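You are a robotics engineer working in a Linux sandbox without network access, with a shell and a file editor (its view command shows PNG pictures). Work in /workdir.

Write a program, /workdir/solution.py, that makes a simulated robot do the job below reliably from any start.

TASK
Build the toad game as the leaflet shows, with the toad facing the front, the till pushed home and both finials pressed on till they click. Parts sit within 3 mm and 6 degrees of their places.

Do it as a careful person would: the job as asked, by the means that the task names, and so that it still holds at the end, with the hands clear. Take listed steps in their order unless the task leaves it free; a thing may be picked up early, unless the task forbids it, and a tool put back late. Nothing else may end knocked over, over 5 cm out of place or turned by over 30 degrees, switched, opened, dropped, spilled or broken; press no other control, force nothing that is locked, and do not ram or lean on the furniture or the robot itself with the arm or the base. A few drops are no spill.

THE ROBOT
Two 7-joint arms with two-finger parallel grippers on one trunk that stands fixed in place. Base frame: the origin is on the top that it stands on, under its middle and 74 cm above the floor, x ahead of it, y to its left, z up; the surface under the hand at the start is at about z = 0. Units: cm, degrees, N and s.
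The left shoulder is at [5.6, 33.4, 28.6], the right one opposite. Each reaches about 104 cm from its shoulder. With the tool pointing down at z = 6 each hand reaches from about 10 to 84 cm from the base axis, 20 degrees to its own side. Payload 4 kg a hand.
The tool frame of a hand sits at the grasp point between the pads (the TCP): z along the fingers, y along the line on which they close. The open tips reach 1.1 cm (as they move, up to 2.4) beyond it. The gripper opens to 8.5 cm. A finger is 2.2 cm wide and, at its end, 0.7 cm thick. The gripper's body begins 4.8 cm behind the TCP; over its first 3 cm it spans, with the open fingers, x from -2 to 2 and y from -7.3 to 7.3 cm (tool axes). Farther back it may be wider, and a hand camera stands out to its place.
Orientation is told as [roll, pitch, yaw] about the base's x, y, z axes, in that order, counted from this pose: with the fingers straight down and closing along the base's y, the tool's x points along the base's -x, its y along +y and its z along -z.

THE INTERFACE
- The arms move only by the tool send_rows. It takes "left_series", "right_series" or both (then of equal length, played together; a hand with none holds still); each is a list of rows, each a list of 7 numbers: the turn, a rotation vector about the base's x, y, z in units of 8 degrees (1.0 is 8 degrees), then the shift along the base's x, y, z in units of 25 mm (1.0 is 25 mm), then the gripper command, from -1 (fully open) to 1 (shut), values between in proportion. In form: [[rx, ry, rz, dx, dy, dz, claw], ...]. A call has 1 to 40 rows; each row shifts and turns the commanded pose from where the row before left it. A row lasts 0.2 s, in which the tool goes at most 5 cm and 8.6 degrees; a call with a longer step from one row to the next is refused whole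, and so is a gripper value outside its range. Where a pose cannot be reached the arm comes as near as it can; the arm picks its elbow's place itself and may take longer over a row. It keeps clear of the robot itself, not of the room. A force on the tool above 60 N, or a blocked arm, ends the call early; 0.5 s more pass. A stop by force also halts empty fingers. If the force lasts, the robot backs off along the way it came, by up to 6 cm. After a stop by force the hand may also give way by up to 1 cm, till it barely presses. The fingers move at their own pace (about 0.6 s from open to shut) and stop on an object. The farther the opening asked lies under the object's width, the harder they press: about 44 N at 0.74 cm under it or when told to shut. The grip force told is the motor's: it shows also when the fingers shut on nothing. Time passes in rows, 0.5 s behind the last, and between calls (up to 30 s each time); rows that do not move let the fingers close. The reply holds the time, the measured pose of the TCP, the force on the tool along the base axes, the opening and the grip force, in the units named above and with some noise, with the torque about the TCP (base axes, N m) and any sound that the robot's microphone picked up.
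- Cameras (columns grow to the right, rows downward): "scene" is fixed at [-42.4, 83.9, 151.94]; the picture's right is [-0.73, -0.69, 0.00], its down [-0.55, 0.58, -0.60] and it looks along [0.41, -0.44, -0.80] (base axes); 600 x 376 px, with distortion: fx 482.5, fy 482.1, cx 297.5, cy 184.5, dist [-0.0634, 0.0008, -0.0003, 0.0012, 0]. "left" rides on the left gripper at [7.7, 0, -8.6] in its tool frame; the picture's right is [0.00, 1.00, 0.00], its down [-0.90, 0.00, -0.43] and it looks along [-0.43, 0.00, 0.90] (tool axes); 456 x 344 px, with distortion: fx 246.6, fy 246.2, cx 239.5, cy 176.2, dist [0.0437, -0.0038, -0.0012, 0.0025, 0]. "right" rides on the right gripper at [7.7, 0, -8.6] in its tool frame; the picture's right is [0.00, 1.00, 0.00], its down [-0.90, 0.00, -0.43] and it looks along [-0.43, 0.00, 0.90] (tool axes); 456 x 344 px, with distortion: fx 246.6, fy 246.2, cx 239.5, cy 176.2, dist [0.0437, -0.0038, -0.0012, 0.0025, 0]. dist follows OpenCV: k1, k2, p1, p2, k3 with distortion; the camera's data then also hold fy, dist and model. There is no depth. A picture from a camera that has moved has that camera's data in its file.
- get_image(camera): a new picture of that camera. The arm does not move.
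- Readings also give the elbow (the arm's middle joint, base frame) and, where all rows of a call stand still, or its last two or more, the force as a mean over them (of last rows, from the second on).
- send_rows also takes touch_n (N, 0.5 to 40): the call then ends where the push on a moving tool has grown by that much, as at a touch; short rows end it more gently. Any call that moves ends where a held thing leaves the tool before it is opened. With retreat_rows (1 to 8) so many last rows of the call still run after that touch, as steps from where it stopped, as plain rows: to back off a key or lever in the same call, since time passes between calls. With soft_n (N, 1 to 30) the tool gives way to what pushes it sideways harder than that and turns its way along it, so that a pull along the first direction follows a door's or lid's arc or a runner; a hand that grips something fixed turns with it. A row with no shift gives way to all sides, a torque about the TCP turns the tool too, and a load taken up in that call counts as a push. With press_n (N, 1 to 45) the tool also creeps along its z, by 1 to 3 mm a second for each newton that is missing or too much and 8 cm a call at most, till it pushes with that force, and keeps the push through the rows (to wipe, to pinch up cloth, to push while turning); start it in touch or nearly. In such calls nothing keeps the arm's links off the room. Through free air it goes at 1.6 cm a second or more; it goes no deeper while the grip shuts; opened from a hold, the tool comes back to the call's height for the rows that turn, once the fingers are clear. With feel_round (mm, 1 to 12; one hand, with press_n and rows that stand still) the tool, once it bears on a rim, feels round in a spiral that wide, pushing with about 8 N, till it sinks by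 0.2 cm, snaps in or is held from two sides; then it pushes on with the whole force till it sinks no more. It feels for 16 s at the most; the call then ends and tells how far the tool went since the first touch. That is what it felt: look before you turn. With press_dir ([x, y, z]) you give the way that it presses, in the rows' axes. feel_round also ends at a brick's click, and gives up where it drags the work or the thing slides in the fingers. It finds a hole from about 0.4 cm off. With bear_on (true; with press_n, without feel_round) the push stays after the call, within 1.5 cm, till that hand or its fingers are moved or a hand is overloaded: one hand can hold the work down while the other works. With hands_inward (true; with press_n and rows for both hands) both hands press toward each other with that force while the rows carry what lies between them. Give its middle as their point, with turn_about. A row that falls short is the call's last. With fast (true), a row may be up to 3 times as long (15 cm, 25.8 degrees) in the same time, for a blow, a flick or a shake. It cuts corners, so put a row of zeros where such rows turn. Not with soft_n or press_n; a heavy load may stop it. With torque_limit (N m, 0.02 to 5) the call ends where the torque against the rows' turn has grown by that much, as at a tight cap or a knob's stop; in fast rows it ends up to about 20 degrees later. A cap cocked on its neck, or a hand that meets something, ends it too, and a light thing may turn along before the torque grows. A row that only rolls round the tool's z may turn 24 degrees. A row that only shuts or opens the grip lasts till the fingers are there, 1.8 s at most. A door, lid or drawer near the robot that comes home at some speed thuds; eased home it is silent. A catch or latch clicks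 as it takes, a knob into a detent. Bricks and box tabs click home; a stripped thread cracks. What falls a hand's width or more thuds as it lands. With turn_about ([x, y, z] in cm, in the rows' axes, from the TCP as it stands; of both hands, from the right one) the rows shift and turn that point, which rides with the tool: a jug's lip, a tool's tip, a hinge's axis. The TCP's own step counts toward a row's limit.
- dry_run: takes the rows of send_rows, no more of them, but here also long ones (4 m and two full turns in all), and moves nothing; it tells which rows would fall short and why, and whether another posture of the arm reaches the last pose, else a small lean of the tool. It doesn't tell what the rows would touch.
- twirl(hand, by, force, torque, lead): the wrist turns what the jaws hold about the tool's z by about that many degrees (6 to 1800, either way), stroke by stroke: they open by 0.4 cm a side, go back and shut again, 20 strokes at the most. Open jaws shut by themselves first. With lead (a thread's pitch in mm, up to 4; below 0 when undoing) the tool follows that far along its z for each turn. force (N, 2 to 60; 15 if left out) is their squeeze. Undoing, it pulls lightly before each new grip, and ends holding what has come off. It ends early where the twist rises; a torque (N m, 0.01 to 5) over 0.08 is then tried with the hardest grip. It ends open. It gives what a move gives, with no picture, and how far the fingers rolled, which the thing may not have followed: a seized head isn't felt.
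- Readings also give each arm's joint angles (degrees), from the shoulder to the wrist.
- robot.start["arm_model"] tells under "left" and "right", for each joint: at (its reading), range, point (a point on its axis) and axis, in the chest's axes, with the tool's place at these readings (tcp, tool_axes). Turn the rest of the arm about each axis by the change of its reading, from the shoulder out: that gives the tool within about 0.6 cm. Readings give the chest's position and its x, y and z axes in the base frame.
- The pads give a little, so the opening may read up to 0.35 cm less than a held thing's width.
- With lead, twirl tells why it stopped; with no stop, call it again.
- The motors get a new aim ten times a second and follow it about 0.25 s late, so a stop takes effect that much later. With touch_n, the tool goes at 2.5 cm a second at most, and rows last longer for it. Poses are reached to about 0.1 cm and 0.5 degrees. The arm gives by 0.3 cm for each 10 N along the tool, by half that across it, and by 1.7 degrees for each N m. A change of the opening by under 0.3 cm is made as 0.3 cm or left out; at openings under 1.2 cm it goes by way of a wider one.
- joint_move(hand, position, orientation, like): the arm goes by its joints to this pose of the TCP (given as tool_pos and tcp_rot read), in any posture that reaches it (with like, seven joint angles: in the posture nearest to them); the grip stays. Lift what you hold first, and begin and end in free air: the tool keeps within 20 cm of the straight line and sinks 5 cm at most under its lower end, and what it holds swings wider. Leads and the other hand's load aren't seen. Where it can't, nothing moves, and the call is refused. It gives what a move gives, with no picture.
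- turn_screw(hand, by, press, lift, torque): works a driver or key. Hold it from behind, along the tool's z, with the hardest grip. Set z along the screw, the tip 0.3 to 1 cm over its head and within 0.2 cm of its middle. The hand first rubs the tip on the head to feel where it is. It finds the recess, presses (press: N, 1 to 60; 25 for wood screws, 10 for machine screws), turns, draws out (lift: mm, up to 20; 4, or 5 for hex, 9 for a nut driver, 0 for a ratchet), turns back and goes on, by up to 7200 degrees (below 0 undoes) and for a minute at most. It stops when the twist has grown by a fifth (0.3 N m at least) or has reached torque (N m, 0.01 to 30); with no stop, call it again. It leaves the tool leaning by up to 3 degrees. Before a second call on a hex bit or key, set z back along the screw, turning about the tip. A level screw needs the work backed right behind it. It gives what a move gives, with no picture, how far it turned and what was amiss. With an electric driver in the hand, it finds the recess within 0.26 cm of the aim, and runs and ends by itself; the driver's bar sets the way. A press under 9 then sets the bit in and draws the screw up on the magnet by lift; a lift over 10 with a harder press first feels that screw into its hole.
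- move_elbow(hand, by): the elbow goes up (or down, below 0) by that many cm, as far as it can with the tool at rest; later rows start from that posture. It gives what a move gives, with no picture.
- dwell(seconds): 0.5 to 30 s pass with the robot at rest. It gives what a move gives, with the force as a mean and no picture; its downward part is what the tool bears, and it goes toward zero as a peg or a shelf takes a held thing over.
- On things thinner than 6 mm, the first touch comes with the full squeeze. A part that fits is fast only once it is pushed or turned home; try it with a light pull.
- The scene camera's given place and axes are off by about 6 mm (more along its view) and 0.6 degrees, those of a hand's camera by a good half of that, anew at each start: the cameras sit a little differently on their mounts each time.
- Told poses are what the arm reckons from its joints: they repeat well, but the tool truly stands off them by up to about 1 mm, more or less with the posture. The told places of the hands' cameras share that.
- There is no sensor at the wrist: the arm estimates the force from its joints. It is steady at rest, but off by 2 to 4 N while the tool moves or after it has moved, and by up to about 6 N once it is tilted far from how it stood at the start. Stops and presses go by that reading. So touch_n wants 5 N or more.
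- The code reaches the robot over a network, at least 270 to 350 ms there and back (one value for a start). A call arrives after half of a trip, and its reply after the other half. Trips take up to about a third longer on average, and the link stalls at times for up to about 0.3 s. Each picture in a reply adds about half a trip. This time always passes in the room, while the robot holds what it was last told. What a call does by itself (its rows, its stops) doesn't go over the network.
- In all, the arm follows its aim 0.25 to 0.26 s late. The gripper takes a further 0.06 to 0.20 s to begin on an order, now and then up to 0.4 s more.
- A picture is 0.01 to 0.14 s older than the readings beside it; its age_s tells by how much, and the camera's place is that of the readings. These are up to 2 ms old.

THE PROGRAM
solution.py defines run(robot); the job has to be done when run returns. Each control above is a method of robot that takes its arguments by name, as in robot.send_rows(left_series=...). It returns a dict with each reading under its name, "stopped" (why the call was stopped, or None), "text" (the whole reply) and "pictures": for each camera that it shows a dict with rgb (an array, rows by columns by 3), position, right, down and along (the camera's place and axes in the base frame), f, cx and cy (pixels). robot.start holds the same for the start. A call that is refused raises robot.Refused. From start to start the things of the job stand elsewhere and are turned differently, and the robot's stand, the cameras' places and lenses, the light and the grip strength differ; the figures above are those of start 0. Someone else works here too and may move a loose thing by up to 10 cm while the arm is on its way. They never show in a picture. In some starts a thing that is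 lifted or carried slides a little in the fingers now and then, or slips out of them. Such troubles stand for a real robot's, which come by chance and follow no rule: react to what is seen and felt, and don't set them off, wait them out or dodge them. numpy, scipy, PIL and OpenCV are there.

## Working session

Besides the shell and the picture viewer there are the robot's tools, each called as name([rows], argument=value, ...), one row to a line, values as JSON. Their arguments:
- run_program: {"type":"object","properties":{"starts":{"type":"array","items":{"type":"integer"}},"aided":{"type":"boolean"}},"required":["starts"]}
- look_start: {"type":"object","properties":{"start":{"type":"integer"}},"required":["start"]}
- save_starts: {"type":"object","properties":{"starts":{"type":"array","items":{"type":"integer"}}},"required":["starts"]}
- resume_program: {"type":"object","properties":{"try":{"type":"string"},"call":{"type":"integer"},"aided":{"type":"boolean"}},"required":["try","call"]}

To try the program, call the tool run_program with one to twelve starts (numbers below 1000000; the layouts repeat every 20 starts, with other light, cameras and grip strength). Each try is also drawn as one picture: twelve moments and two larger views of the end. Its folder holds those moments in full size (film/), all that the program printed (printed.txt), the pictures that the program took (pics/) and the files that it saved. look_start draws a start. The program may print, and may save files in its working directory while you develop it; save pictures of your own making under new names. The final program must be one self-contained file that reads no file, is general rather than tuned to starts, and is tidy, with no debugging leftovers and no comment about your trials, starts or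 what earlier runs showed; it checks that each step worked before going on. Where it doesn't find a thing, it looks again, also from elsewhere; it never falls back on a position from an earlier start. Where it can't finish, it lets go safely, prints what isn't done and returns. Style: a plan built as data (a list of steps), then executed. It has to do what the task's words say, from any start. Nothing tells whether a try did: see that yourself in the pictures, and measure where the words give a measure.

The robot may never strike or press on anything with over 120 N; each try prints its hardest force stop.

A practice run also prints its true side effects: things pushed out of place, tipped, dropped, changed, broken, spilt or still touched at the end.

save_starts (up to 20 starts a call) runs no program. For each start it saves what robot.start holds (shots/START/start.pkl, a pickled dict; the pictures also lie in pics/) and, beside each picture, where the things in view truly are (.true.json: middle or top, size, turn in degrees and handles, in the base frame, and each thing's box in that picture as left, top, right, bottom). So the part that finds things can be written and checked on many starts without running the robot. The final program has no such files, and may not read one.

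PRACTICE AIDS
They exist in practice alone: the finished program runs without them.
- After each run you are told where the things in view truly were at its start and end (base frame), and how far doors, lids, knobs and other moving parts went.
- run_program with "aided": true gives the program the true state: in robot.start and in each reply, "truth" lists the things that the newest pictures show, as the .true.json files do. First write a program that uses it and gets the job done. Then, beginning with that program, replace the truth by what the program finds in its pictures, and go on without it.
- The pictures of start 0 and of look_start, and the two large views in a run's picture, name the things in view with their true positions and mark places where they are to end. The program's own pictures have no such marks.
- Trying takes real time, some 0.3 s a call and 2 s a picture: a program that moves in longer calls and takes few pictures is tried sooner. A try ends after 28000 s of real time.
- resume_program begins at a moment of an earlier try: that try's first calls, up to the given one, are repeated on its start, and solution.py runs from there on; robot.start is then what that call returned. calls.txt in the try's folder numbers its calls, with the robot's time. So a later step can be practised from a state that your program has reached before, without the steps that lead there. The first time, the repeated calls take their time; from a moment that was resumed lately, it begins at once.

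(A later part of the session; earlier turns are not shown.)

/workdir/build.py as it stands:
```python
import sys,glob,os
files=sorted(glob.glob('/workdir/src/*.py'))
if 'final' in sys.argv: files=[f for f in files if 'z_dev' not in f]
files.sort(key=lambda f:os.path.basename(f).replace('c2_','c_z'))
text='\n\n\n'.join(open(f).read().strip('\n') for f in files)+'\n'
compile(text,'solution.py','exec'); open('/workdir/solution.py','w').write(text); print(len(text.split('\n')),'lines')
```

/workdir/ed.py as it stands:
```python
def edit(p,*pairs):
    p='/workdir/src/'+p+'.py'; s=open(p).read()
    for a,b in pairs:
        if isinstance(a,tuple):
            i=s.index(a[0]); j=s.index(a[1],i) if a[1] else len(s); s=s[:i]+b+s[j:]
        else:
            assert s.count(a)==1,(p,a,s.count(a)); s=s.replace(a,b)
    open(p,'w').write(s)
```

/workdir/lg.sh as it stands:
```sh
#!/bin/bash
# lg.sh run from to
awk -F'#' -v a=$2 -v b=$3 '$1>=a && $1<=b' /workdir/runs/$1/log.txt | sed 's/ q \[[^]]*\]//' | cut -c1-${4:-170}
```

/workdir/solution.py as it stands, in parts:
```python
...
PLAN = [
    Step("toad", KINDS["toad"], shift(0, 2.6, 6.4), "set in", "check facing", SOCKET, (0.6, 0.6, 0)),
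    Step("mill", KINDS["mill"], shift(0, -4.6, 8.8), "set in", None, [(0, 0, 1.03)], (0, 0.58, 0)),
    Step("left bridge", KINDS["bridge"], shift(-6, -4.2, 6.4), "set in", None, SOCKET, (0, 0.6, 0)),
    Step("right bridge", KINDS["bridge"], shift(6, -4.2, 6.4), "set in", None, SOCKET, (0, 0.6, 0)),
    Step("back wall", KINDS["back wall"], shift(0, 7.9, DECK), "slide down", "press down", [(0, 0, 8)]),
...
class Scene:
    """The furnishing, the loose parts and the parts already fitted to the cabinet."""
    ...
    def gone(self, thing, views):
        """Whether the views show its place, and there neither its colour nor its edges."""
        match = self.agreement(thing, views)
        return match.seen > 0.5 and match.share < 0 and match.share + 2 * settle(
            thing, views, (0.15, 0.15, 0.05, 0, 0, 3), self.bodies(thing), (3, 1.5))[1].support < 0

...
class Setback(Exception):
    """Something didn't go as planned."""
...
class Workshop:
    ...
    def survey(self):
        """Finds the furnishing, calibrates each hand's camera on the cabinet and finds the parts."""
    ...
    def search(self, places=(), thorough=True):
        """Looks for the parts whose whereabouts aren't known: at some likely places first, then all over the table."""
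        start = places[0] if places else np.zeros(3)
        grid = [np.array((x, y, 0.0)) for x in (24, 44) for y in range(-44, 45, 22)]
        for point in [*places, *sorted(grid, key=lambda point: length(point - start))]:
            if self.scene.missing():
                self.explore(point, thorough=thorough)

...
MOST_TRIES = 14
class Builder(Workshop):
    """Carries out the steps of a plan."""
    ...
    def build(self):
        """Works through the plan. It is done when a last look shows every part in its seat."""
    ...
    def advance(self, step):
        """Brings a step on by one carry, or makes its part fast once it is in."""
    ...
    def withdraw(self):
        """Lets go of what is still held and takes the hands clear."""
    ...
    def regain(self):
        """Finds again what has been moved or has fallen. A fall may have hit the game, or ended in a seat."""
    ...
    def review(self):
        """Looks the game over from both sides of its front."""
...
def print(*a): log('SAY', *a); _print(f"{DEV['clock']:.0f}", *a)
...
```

View /workdir/runs/022_start126/film.png

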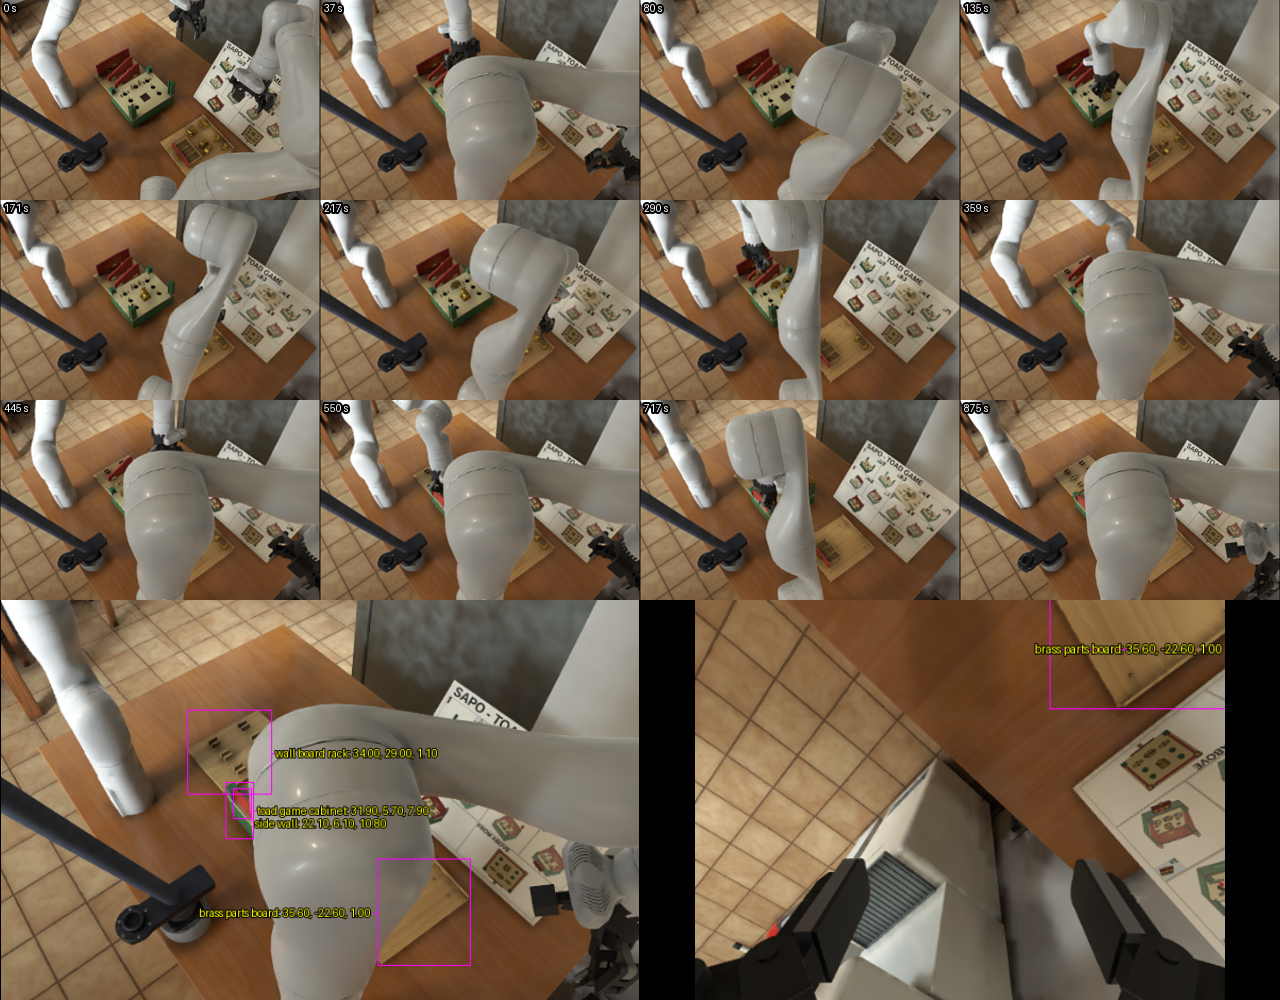

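```bash
cd /workdir && ./lg.sh 022_start123 560 632 190 | grep -v "transit<" | head -70; echo; ./lg.sh 022_start126 590 612 190
```

```text
560#266 l press<press_top 6 press_n=12 [47.80 10.85 16.97] e [0.02 0.02 0.00] 0.1 F [-4 2 11] g 0.0 
562#267 l press<press_top 1 [47.81 10.84 16.98] e [0.00 0.02 0.65] 0.0 F [-1 1 0] g 0.0 
563#268 l feel<height 3 [47.81 10.84 16.97] e [-0.03 0.01 -0.95] 0.1 F [-0 1 1] g 0.0 TOUCH
564#269 l press_top<<genexpr> 2 [47.76 10.87 18.46] e [0.05 -0.03 0.01] 0.1 F [1 0 -0] g 0.0 
565#270 l press_top<<genexpr> 2 [47.75 10.80 24.04] e [0.04 0.05 -0.04] 0.1 F [2 2 -0] g 0.0 
570#273 l set_fingers<press_top 1 [45.85 4.13 19.33] e [0.03 -0.01 0.00] 0.4 F [0 2 0] g 0.0 
574#274 l feel<height 15 [45.94 4.13 14.55] e [-0.03 -0.03 -0.91] 0.4 F [-0 -0 2] g 0.0 TOUCH
576#275 l feel<height 3 [45.96 4.06 14.51] e [-0.05 0.04 -0.87] 0.2 F [1 -0 1] g 0.0 TOUCH
577#276 l feel<height 3 [45.95 4.08 14.52] e [-0.04 0.02 -0.88] 0.2 F [0 0 1] g 0.0 TOUCH
579#277 l press<press_top 6 press_n=12 [45.93 4.09 14.50] e [0.02 -0.01 0.02] 0.3 F [-1 1 11] g 0.0 
580#278 l press<press_top 1 [45.93 4.11 14.54] e [0.01 -0.02 0.63] 0.3 F [0 0 0] g 0.0 
582#279 l feel<height 3 [45.95 4.08 14.52] e [-0.04 0.02 -0.88] 0.2 F [1 0 1] g 0.0 TOUCH
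583#280 l press_top<<genexpr> 2 [45.88 4.10 15.99] e [0.07 -0.02 0.03] 0.0 F [0 1 0] g 0.0 
584#281 l press_top<<genexpr> 3 [45.87 4.08 24.05] e [0.05 0.01 -0.05] 0.1 F [1 2 -1] g 0.0 
584#281    advance ======== right wall True 
584#281 PICK finial right g [1] 2.4  cost 2.8 open 4.0 [43.0 -24.1 2.4] level lean 0
592#284 LOOK 51 r pick_up<dev_pick 
592#284    measure finial refine<confirm [0.04 0.03 0.00 0.00 0.00 7.13 0.00 0.00] sup 0.81
595#285 r set_fingers<pick_up 1 [43.03 -24.16 11.39] e [-0.00 0.05 0.08] 0.6 F [0 -1 -0] g 4.0 
597#286 r close_in<pick_up 4 [42.98 -24.03 6.90] e [0.06 -0.02 0.02] 0.7 F [1 -0 2] g 4.0 
598#287 r close_in<pick_up 2 [43.05 -24.10 6.95] e [-0.01 0.05 -0.03] 0.4 F [-0 -0 0] g 4.0 
600#288 r feel<pick_up 8 [43.05 -24.05 3.39] e [-0.01 0.00 0.03] 0.3 F [2 -0 1] g 4.0 
602#289 r set_fingers<pick_up 1 [43.05 -24.06 3.38] e [-0.00 0.01 0.02] 0.4 F [2 -0 2] g 2.32 
603#290 r pick_up<dev_pick 4 [43.09 -24.11 5.95] e [-0.04 0.06 -0.06] 0.4 F [0 1 -1] g 2.32 
605#291 r pick_up<dev_pick 4 [43.02 -24.10 10.95] e [0.05 0.02 -0.03] 0.4 F [0 1 -1] g 2.32 
611#294 LOOK 52 r sight<set_in true-est [0.01 0.08 -0.40] tilt 0/0.4 yaw 173.0/14.7
611#294    measure cabinet track_cabinet<sight [0.01 -0.14 0.00 0.00 0.00 -0.11 0.00 0.00] sup 0.63
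613#295 r set_in<deliver 1 [29.65 19.37 19.91] e [0.02 0.02 0.07] 0.5 F [2 -1 2] g 2.29 
615#296 r feel<set_in 6 [29.70 19.39 17.97] e [-0.03 0.00 -0.29] 0.4 F [0 -2 5] g 2.29 
615#296    short_by 0.39 0.39 0.39 
617#297 r set_in<deliver 3 [29.67 19.34 20.18] e [0.03 0.05 0.29] 0.1 F [1 0 -1] g 2.29 
618#298 r set_in<deliver 1 [29.73 19.42 20.43] e [-0.03 -0.03 0.04] 0.1 F [1 1 0] g 2.29 
618#299 LOOK 53 r sight<set_in true-est [0.01 0.03 -0.43] tilt 0/0.4 yaw 173.0/14.7
618#299    measure cabinet track_cabinet<sight [0.03 0.01 0.00 0.00 0.00 0.01 0.00 0.00] sup 0.63
619#300 r set_in<deliver 1 [29.41 18.32 19.97] e [-0.03 -0.07 0.01] 0.3 F [2 1 0] g 2.29 
621#301 r feel<set_in 6 [29.33 18.25 17.96] e [0.05 -0.00 -0.28] 0.1 F [-1 -1 4] g 2.29 
621#301    short_by 0.38 0.38 0.38 
623#302 r set_in<deliver 3 [29.39 18.20 20.25] e [-0.06 0.05 0.21] 0.2 F [1 1 -1] g 2.29 
623#303 LOOK 54 r sight<set_in true-est [0.00 -0.01 -0.41] tilt 0/0.1 yaw 173.0/14.2
623#303    measure cabinet track_cabinet<sight [-0.02 -0.03 0.00 0.00 0.00 -0.05 0.00 0.00] sup 0.61
624#304 r set_in<deliver 1 [29.69 19.35 19.82] e [-0.00 0.03 0.16] 0.2 F [-0 0 -1] g 2.29 
627#305 r feel<set_in 6 [29.72 19.35 17.97] e [-0.03 0.03 -0.29] 0.2 F [1 -1 2] g 2.29 TOUCH
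628#306 r feel<set_in 1 [29.72 19.36 17.97] e [-0.03 0.02 -0.29] 0.1 F [0 -2 7] g 2.29 
628#306    short_by 0.39 0.39 0.39 
629#307 r set_in<deliver 3 [29.66 19.43 20.10] e [0.06 -0.07 0.37] 0.1 F [1 -1 -1] g 2.29 
630#308 r set_in<deliver 1 [29.78 19.33 20.60] e [-0.06 0.03 -0.13] 0.0 F [1 0 -0] g 2.29 
630#308 SAY left finial: the left finial won't go in

591#291 r transit<dev_transit 9 [43.80 -26.04 11.44] e [0.06 0.09 -0.02] 0.5 F [-0 0 0] g 8.53 
591#292 LOOK 51 r pick_up<dev_pick 
591#292    measure finial refine<confirm [0.10 0.07 0.00 0.00 0.00 -0.02 0.00 0.00] sup 0.57
594#293 r set_fingers<pick_up 1 [43.76 -25.88 11.48] e [0.07 -0.12 -0.05] 0.5 F [-2 -1 1] g 4.05 
595#294 r close_in<pick_up 4 [43.92 -25.89 6.96] e [0.04 0.00 -0.04] 0.4 F [-1 -1 1] g 4.05 
597#295 r close_in<pick_up 2 [43.96 -25.93 6.93] e [-0.00 0.04 -0.01] 0.4 F [0 0 1] g 4.05 
598#296 r close_in<pick_up 2 [44.04 -25.87 6.95] e [-0.08 -0.02 -0.03] 0.4 F [1 -0 0] g 4.05 
599#297 r close_in<pick_up 2 [43.92 -25.90 6.91] e [0.04 0.01 0.01] 0.4 F [-1 -0 1] g 4.05 
601#298 r feel<pick_up 7 [43.94 -25.89 3.37] e [0.02 0.00 0.05] 0.4 F [-2 -1 -1] g 4.05 
603#299 r set_fingers<pick_up 1 [43.94 -25.88 3.38] e [0.01 -0.01 0.01] 0.4 F [-2 -0 -1] g 2.35 
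604#300 r pick_up<dev_pick 4 [43.90 -25.87 5.91] e [0.04 -0.01 -0.02] 0.4 F [0 0 -1] g 1.85 
606#301 r feel<pick_up 7 [43.89 -25.88 5.09] e [0.05 0.00 -1.71] 0.1 F [-2 -0 -1] g 1.85 TOUCH
608#302 r feel<pick_up 5 [43.92 -25.88 5.08] e [0.02 0.00 -1.70] 0.0 F [-1 -0 -1] g 1.85 TOUCH
609#303 r set_fingers<pick_up 1 [43.92 -25.88 5.07] e [0.00 0.00 0.01] 0.0 F [-1 -0 -1] g 3.95 
611#304 r pick_up<dev_pick 3 [43.87 -25.90 13.12] e [0.05 0.02 -0.04] 0.1 F [-2 -0 -0] g 3.95 
611#304 SAY left finial: the fingers didn't get hold of the finial
612#305 r transit<dev_transit 4 [50.00 -25.87 25.44] e [-0.04 -0.02 -0.04] 0.1 F [-2 0 0] g 8.53 
612#306 LOOK 52 r view<views_round 
```

```bash
cd /workdir && ./lg.sh 022_start131 740 860 200 | grep -v "transit<" | head -70; echo; ./lg.sh 022_start129 680 702 190
```

```text
740#365 r make_room<fetch 1 [45.18 -0.11 5.80] e [0.55 -0.05 0.23] 0.5 F [-1 1 0] g 8.48 
740#366 r make_room<fetch 1 [45.76 -0.11 6.03] e [-0.03 -0.05 0.00] 0.4 F [-1 2 -0] g 8.48 
742#367 r make_room<fetch 3 [45.77 -0.13 16.14] e [-0.03 -0.01 -0.11] 0.3 F [-2 1 -1] g 8.48 
742#367    advance ======== till False 
746#369 LOOK 63 r view<find_cabinet 
750#371 LOOK 64 r view<find_cabinet 
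750#371    find_furnishing cabinet [34.9 -1.0 7.9] 
750#371    measure cabinet refine<find_cabinet [0.10 -0.11 0.00 0.00 0.00 0.10 -0.11 0.05] sup 0.63
750#371 PICK till right g [1] 1.6  cost 3.0 open 3.2 [29.3 -26.6 2.3] level lean 8
756#374 LOOK 65 r pick_up<dev_pick 
756#374    measure till refine<confirm [-0.13 -0.04 0.00 0.00 0.00 0.14 0.00 0.00] sup 0.43
758#375 r set_fingers<pick_up 1 [25.52 -26.56 12.14] e [0.03 0.02 -0.04] 0.1 F [-1 1 2] g 3.19 
760#376 r close_in<pick_up 4 [25.42 -26.61 6.86] e [0.01 0.02 0.03] 0.4 F [-2 1 1] g 3.19 
761#377 r close_in<pick_up 2 [25.41 -26.60 6.90] e [0.02 0.01 -0.01] 0.4 F [-1 2 1] g 3.19 
762#378 r close_in<pick_up 2 [25.45 -26.62 6.84] e [-0.02 0.03 0.05] 0.3 F [-1 2 1] g 3.19 
763#379 r close_in<pick_up 2 [25.47 -26.61 6.86] e [-0.04 0.02 0.03] 0.3 F [-1 2 2] g 3.19 
765#380 r feel<pick_up 6 [25.47 -26.56 4.12] e [-0.04 -0.03 -0.04] 0.2 F [-1 2 2] g 3.19 
767#381 r set_fingers<pick_up 1 [25.42 -26.58 4.13] e [0.03 0.01 -0.03] 0.2 F [-0 2 2] g 1.6 
768#382 r pick_up<dev_pick 4 [25.42 -26.60 6.56] e [0.01 0.02 0.05] 0.2 F [-1 0 -1] g 0.0  stopped in row 4 (right hand): the held thing left the tool; the commanded pose is now the measured one
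770#383 r set_fingers<pick_up 1 [25.42 -26.60 6.55] e [0.00 0.00 0.01] 0.0 F [-1 0 -1] g 3.19 
771#384 r pick_up<dev_pick 3 [25.41 -26.57 14.64] e [0.01 -0.03 -0.09] 0.2 F [-1 1 -0] g 3.19 
771#384 SAY till: the fingers didn't get hold of the till
773#386 LOOK 66 r view<views_round 
779#388 LOOK 67 r view<views_round 
782#390 LOOK 68 r view<views_round 
788#392 LOOK 69 r view<views_round 
788#392    measure board refine<revise [0.11 -0.02 0.00 0.00 0.00 0.09 -0.20 0.04] sup 0.76
788#392    find_parts till[29.1 -26.1 2.3]/0 (8.5s)
788#392    measure till refine<explore [0.00 -0.00 0.00 0.00 0.00 0.01 -0.19 0.08] sup 0.62
788#392 EXPLORED views 66 69 9s
788#392 FOUND till [29.1 -26.1 2.3] tilt 0 level true [([29.0, -26.0, 2.3], 0, -96.0)]
788#392 PICK till right g [1] 1.6  cost 5.1 open 3.2 [29.1 -26.1 2.3] level lean 8
801#394 LOOK 70 r pick_up<dev_pick 
801#394    measure till refine<confirm [-0.05 0.03 0.00 0.00 0.00 0.00 0.00 0.00] sup 0.44
804#395 r set_fingers<pick_up 1 [25.42 -25.67 12.03] e [-0.05 -0.01 0.01] 0.3 F [-1 1 1] g 3.15 
805#396 r close_in<pick_up 4 [25.32 -25.71 6.85] e [-0.02 0.04 0.04] 0.3 F [-1 1 2] g 3.15 
807#397 r feel<pick_up 6 [25.30 -25.69 4.04] e [-0.00 0.02 0.04] 0.3 F [-1 1 2] g 3.15 
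809#398 r set_fingers<pick_up 1 [25.29 -25.68 4.05] e [0.01 -0.00 0.01] 0.3 F [-0 2 2] g 0.0 
810#399 r set_fingers<pick_up 1 [25.29 -25.68 4.05] e [0.00 -0.00 0.00] 0.3 F [-0 1 2] g 3.19 
812#400 r pick_up<dev_pick 3 [25.20 -25.66 12.13] e [0.09 -0.02 -0.08] 0.2 F [-1 1 -1] g 3.19 
812#400 SAY till: the fingers didn't get hold of the till
813#402 LOOK 71 r view<views_round 
819#404 LOOK 72 r view<views_round 
822#406 LOOK 73 r view<views_round 
828#408 LOOK 74 r view<views_round 
828#408    measure board refine<revise [0.02 0.01 0.00 0.00 0.00 -0.05 -0.21 0.06] sup 0.77
828#408    find_parts till[35.8 -28.5 2.3]/0 (8.8s)
828#408    measure till refine<explore [0.00 -0.00 0.00 0.00 0.00 0.00 -0.18 0.05] sup 0.63
828#408 EXPLORED views 71 74 9s
828#408 FOUND till [35.8 -28.5 2.3] tilt 0 level true [([35.7, -28.5, 2.3], 0, -103.0)]
828#408 PICK till right g [0] 1.6  cost 2.0 open 3.2 [35.8 -28.5 2.3] level lean 0
841#410 LOOK 75 r pick_up<dev_pick 
841#410    measure till refine<confirm [-0.03 0.00 0.00 0.00 0.00 -0.02 0.00 0.00] sup 0.44
844#411 r set_fingers<pick_up 1 [31.98 -27.64 12.15] e [-0.06 0.01 -0.04] 0.1 F [-1 1 1] g 3.15 
845#412 r close_in<pick_up 4 [31.77 -27.63 6.76] e [0.07 0.00 -0.00] 0.2 F [-0 1 1] g 3.15 
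846#413 r close_in<pick_up 2 [31.89 -27.69 6.79] e [-0.05 0.06 -0.03] 0.1 F [-2 2 0] g 3.15 
848#414 r close_in<pick_up 2 [31.86 -27.64 6.74] e [-0.02 0.01 0.02] 0.2 F [-1 1 1] g 3.15 
849#415 r close_in<pick_up 2 [31.85 -27.64 6.74] e [-0.01 0.01 0.02] 0.2 F [-1 1 1] g 3.15 
851#416 r feel<pick_up 6 [31.83 -27.60 4.05] e [0.01 -0.03 0.05] 0.2 F [-0 1 2] g 3.15 
852#417 r set_fingers<pick_up 1 [31.86 -27.59 4.09] e [-0.03 -0.02 -0.02] 0.2 F [0 1 2] g 1.6 
854#418 r pick_up<dev_pick 4 [31.83 -27.61 6.55] e [0.02 0.01 0.03] 0.3 F [-1 1 -2] g 1.6 
856#419 r pick_up<dev_pick 4 [31.83 -27.64 11.60] e [0.01 0.03 -0.03] 0.2 F [-1 2 -1] g 1.6 
856#420 LOOK 76 r deliver<advance true-est [0.01 0.04 0.00] tilt 0/0.1 yaw -103.0/-103.4
856#420    held till moved [0.05 -0.02 0.08] [0.0 0.5 -0.0] sup 0.60 true-est [-0.04 0.02 -0.11] tilt 0/0.5 yaw -103.0/-103.4

680#339 r press_top<<genexpr> 1 [21.39 7.64 23.99] e [0.01 0.04 0.01] 0.4 F [-2 -2 1] g 0.0 
680#339    advance ======== left finial True 
680#339 PICK finial right g [16] 1.1 rough cost 8.7 open 2.7 [37.5 -26.5 1.9] level lean 32
688#340 r transit<dev_transit 22 [37.20 -28.41 21.97] e [0.01 0.01 0.03] 0.4 F [-2 0 0] g 8.51 
689#341 r transit<dev_transit 3 [37.18 -28.44 12.72] e [0.03 0.04 -0.01] 0.4 F [-2 -2 2] g 8.51 
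689#342 LOOK 58 r pick_up<dev_pick 
689#342    measure finial refine<confirm [-0.01 0.08 0.00 0.00 0.00 0.43 0.00 0.00] sup 0.83
691#343 r set_fingers<pick_up 1 [37.14 -28.44 12.74] e [0.05 0.02 -0.03] 0.4 F [-1 -2 1] g 2.69 
693#344 r close_in<pick_up 5 [38.34 -27.78 6.39] e [-0.01 -0.05 0.05] 0.2 F [-2 -4 0] g 2.69 
695#345 r feel<pick_up 4 [38.65 -27.70 4.86] e [-0.03 -0.01 -0.01] 0.2 F [0 -2 2] g 2.69 
696#346 r set_fingers<pick_up 1 [38.65 -27.71 4.91] e [-0.02 0.01 -0.05] 0.2 F [-0 -2 3] g 0.99 
698#347 r pick_up<dev_pick 4 [38.22 -27.96 7.27] e [-0.02 0.06 0.07] 0.2 F [-1 -2 0] g 0.0  stopped in row 4 (right hand): the held thing left the tool; the commanded pose is now the measure
699#348 r set_fingers<pick_up 1 [38.22 -27.95 7.26] e [0.00 -0.01 0.01] 0.0 F [-1 -3 1] g 2.69 
701#349 r pick_up<dev_pick 3 [36.74 -28.59 15.19] e [0.08 0.03 -0.07] 0.2 F [0 -2 0] g 2.69 
701#349 SAY right finial: the fingers didn't get hold of the finial
```

```bash
cd /workdir && export OMP_NUM_THREADS=1 && cat > e4.py <<'E'
from ed import edit
edit('l_arm',('''        self.stopped = reply["stopped"]
''','''        self.stopped, self.clock = reply["stopped"], reply["clock"]
'''))
edit('n_job',('''        self.robot, self.scene = robot, Scene()
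''','''        self.robot, self.scene, self.surveyed = robot, Scene(), False
'''),('''        self.search(thorough=False)
''','''        self.search(thorough=False)
        self.surveyed = True
'''),('''        scene.loose = [part for part in scene.loose if not part.lost and not scene.gone(part, views)]
''','''        held = [arm.part for arm in self.arms]
        scene.loose = [part for part in scene.loose if part in held or not (part.lost or scene.gone(part, views))]
'''))
edit('o_build',('MOST_TRIES = 14\n','MOST_TRIES = 14     # for one step\nMOST_TIME = 3600    # seconds for the whole job\n'),
(('    def build(self):','    def advance('),'''    def build(self):
        """Works through the plan. It is done when a last look shows every part in its seat."""
        tries = Counter()
        while max(tries.values(), default=0) < MOST_TRIES and max(arm.clock for arm in self.arms) < MOST_TIME:
            step = next(iter(self.undone()), None)
            name = step.name if step else "last look"
            try:
                if not self.surveyed:
                    self.survey()
                if any(thing.lost for thing in [*self.scene.loose, self.scene.furnishing["cabinet"]]):
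                    self.regain()
                    continue
                if step:
                    self.advance(step)
                else:
                    self.review()
                    if not self.undone():
                        return
            except (Setback, self.robot.Refused) as setback:
                print(f"{name}: {setback}")
            tries[name] += 1
        raise Setback(f"no progress with the {name}")

'''),
(('def run(robot):',None),'''def run(robot):
    builder = Builder(robot, PLAN)
    try:
        builder.build()
        outcome = "The toad game is built."
    except Exception as trouble:    # whatever it is, the hands still have to let go and get clear
        undone = [step.name for step in builder.undone()] + ["last look"]
        outcome = f"Giving up: {trouble}. Not done: {', '.join(undone)}."
    builder.withdraw()
    print(outcome)
'''))
E
python e4.py; python build.py final && python chk.py; awk 'length>120' solution.py; grep -n "clock" solution.py; cat src/k_kin.py; cat chk.py
```

```text
2323 lines
unused angles lathe
unused grow lathe
unused pose patches
unused circle cabinet_shape
unused square cabinet_shape
unused middles blobs
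unused placing settle
unused logs follow_wall
unused cabinet_pose calibrate
unused pads_pose calibrate
unused deck calibrate
unused evidence resting_poses
unused known missing
unused placing offsets
unused things offsets
unused shape room
unused rocked layings
unused spot layings
unused hanging riddance
unused pose salvage
unused load crossing_height
unused arm find_cabinet
unused held explore
unused fitted undone
unused tips press_top
unused touch drag
136:    """A flat patch on a face, its outline counter-clockwise as seen from outside."""
1290:        self.stopped, self.clock = reply["stopped"], reply["clock"]
1874:        while max(tries.values(), default=0) < MOST_TRIES and max(arm.clock for arm in self.arms) < MOST_TIME:
# ---------------------------------------------------------------------------
# Arm kinematics
# ---------------------------------------------------------------------------

class Chain:
    """The joints of one arm, used to choose postures well inside their ranges."""

    REST = np.array([0.0, 20, -30, 90, 0, 70, 0])
    PULL = np.array([0.02, 0.1, 1.0, 0.0, 0.1, 0.05, 0.0])
    MARGIN = np.array([15.0, 15, 15, 5, 15, 8, 14])

    def __init__(self, model, chest):
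        self.zero = np.array(model["at"])
        self.low, self.high = np.array(model["range"]).T
        self.points = apply(chest, model["point"])
        self.axes = unit(np.array(model["axis"]) @ chest[:3, :3].T)
        tool = shift(model["tcp"])
        tool[:3, :3] = Rotation.from_matrix(np.array(model["tool_axes"]).T).as_matrix()
        self.tool = chest @ tool

    def forward(self, angles):
        """Tool pose, and a point and an axis for each joint."""
        motion, points, axes = np.eye(4), [], []
        for point, axis, angle in zip(self.points, self.axes, angles - self.zero):
            points.append(apply(motion, point))
            axes.append(motion[:3, :3] @ axis)
            step = turn(axis, angle)
            step[:3, 3] = point - step[:3, :3] @ point
            motion = motion @ step
        return motion @ self.tool, np.array(points), np.array(axes)

    def follow(self, goal, angles, relax=False):
        """Angles near the given ones that come close to the goal, and whether they are a valid answer.

        With relax, the spare freedom moves the arm toward its rest posture.
        """
        low, high = self.low + self.MARGIN, self.high - self.MARGIN
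        for _ in range(60):
            pose, points, axes = self.forward(angles)
            error = np.r_[goal[:3, 3] - pose[:3, 3], rotvec(goal @ inv(pose)) / 2]
            jacobian = np.c_[np.radians(np.cross(axes, pose[:3, 3] - points)), axes / 2].T
            excess = np.clip(angles, low, high) - angles
            pull = self.PULL * 1e-3 * relax
            stiff = 0.05 * (excess != 0) * relax
            step = np.linalg.solve(30 * jacobian.T @ jacobian + np.diag(pull + stiff + 1e-3),
                                   30 * jacobian.T @ error + pull * (self.REST - angles) + stiff * excess)
            angles = angles + step * min(1, 25 / np.abs(step).max(initial=1e-9))
            if np.abs(step).max() < 0.3:
                break
        inside = np.all((angles > self.low + 1) & (angles < self.high - 1))
        return angles, inside and length(error) < 0.3

    def postures(self, goal):
        """Easy postures that reach the goal, the easiest first."""
        wrist = goal[:3, 3] - 31 * goal[:3, 2] - self.points[1]
        seed = self.REST.copy()
        seed[0] = self.zero[0]
        _, points, axes = self.forward(seed)
        seed[0] += axes[0, 2] * ((heading(wrist) - heading(points[5] - points[1]) + 180) % 360 - 180)
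        pose, _, axes = self.forward(seed)
        roll = rotvec(align(goal[:3, 2], pose[:3, 2]) @ goal @ inv(pose)) @ axes[6]
        answers = [self.follow(goal, np.r_[seed[:6], last], relax=True)
                   for last in (roll - 360, roll, roll + 360) if abs(last) < 235]
        return sorted((angles for angles, valid in answers if valid), key=self.strain)

    def strain(self, angles):
        room = np.minimum(angles - self.low, self.high - angles) / self.MARGIN
        straight_wrist = max(0, 1 - abs(angles[5]) / 20)
        return (self.PULL @ ((angles - self.REST) / 90) ** 2
                + np.sum(np.maximum(0, 1.3 - room) ** 2) + 2 * straight_wrist)


import builtins,symtable,ast,re
src=open('solution.py').read()
def walk(tb,glob):
    for s in tb.get_symbols():
        if s.is_global() and s.is_referenced() and s.get_name() not in glob and not hasattr(builtins,s.get_name()): print('undefined',s.get_name(),tb.get_name())
        if tb.get_type()=='function' and s.is_local() and not s.is_referenced() and not s.is_parameter() and s.get_name()!='_' and not any(s.get_name() in c.get_identifiers() for c in tb.get_children()): print('unused',s.get_name(),tb.get_name())
    for c in tb.get_children(): walk(c,glob)
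top=symtable.symtable(src,'s','exec'); glob={s.get_name() for s in top.get_symbols() if s.is_assigned() or s.is_imported() or s.is_namespace()}
walk(top,glob)
body=src.split('# ======================= DEV')[0]
for n in ast.walk(ast.parse(body)):
    if isinstance(n,ast.FunctionDef) and not n.name.startswith('__') and n.name!='run' and len(re.findall(r'\b'+n.name+r'\b',body))<2: print('never used',n.name)
for g in glob:
    if len(re.findall(r'\b'+g+r'\b',body))==1 and g!='run': print('once',g)
```

```bash
cd /workdir && export OMP_NUM_THREADS=1 && python - <<'E'
from ed import edit
edit('o_build',('''[step.name for step in builder.undone()] + ["last look"]''','''[step.name for step in builder.undone()] or ["the last look"]'''))
E
grep -h -A1 "try JM" runs/022_*/log.txt | head -4 | cut -c1-120; python build.py final && python chk.py | grep -v unused; grep -nE "open\(|pickle|DEV|truth" solution.py; tail -15 solution.py; cp solution.py tmp/final_023.py; cp -r src src_023
```

```text
38#15 try JM right [30 12 34]
47#15 JOINT_MOVE right [30 12 34] [47 31 -29 63 14 90 18]
--
18#8 try JM left [24 13 34]
2323 lines
        arm.move(-0.8 * inward)
        arm.move(10 * Z)
        scene.furnishing["cabinet"].lost = True


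def run(robot):
    builder = Builder(robot, PLAN)
    try:
        builder.build()
        outcome = "The toad game is built."
    except Exception as trouble:    # whatever it is, the hands still have to let go and get clear
        undone = [step.name for step in builder.undone()] or ["the last look"]
        outcome = f"Giving up: {trouble}. Not done: {', '.join(undone)}."
    builder.withdraw()
    print(outcome)
```

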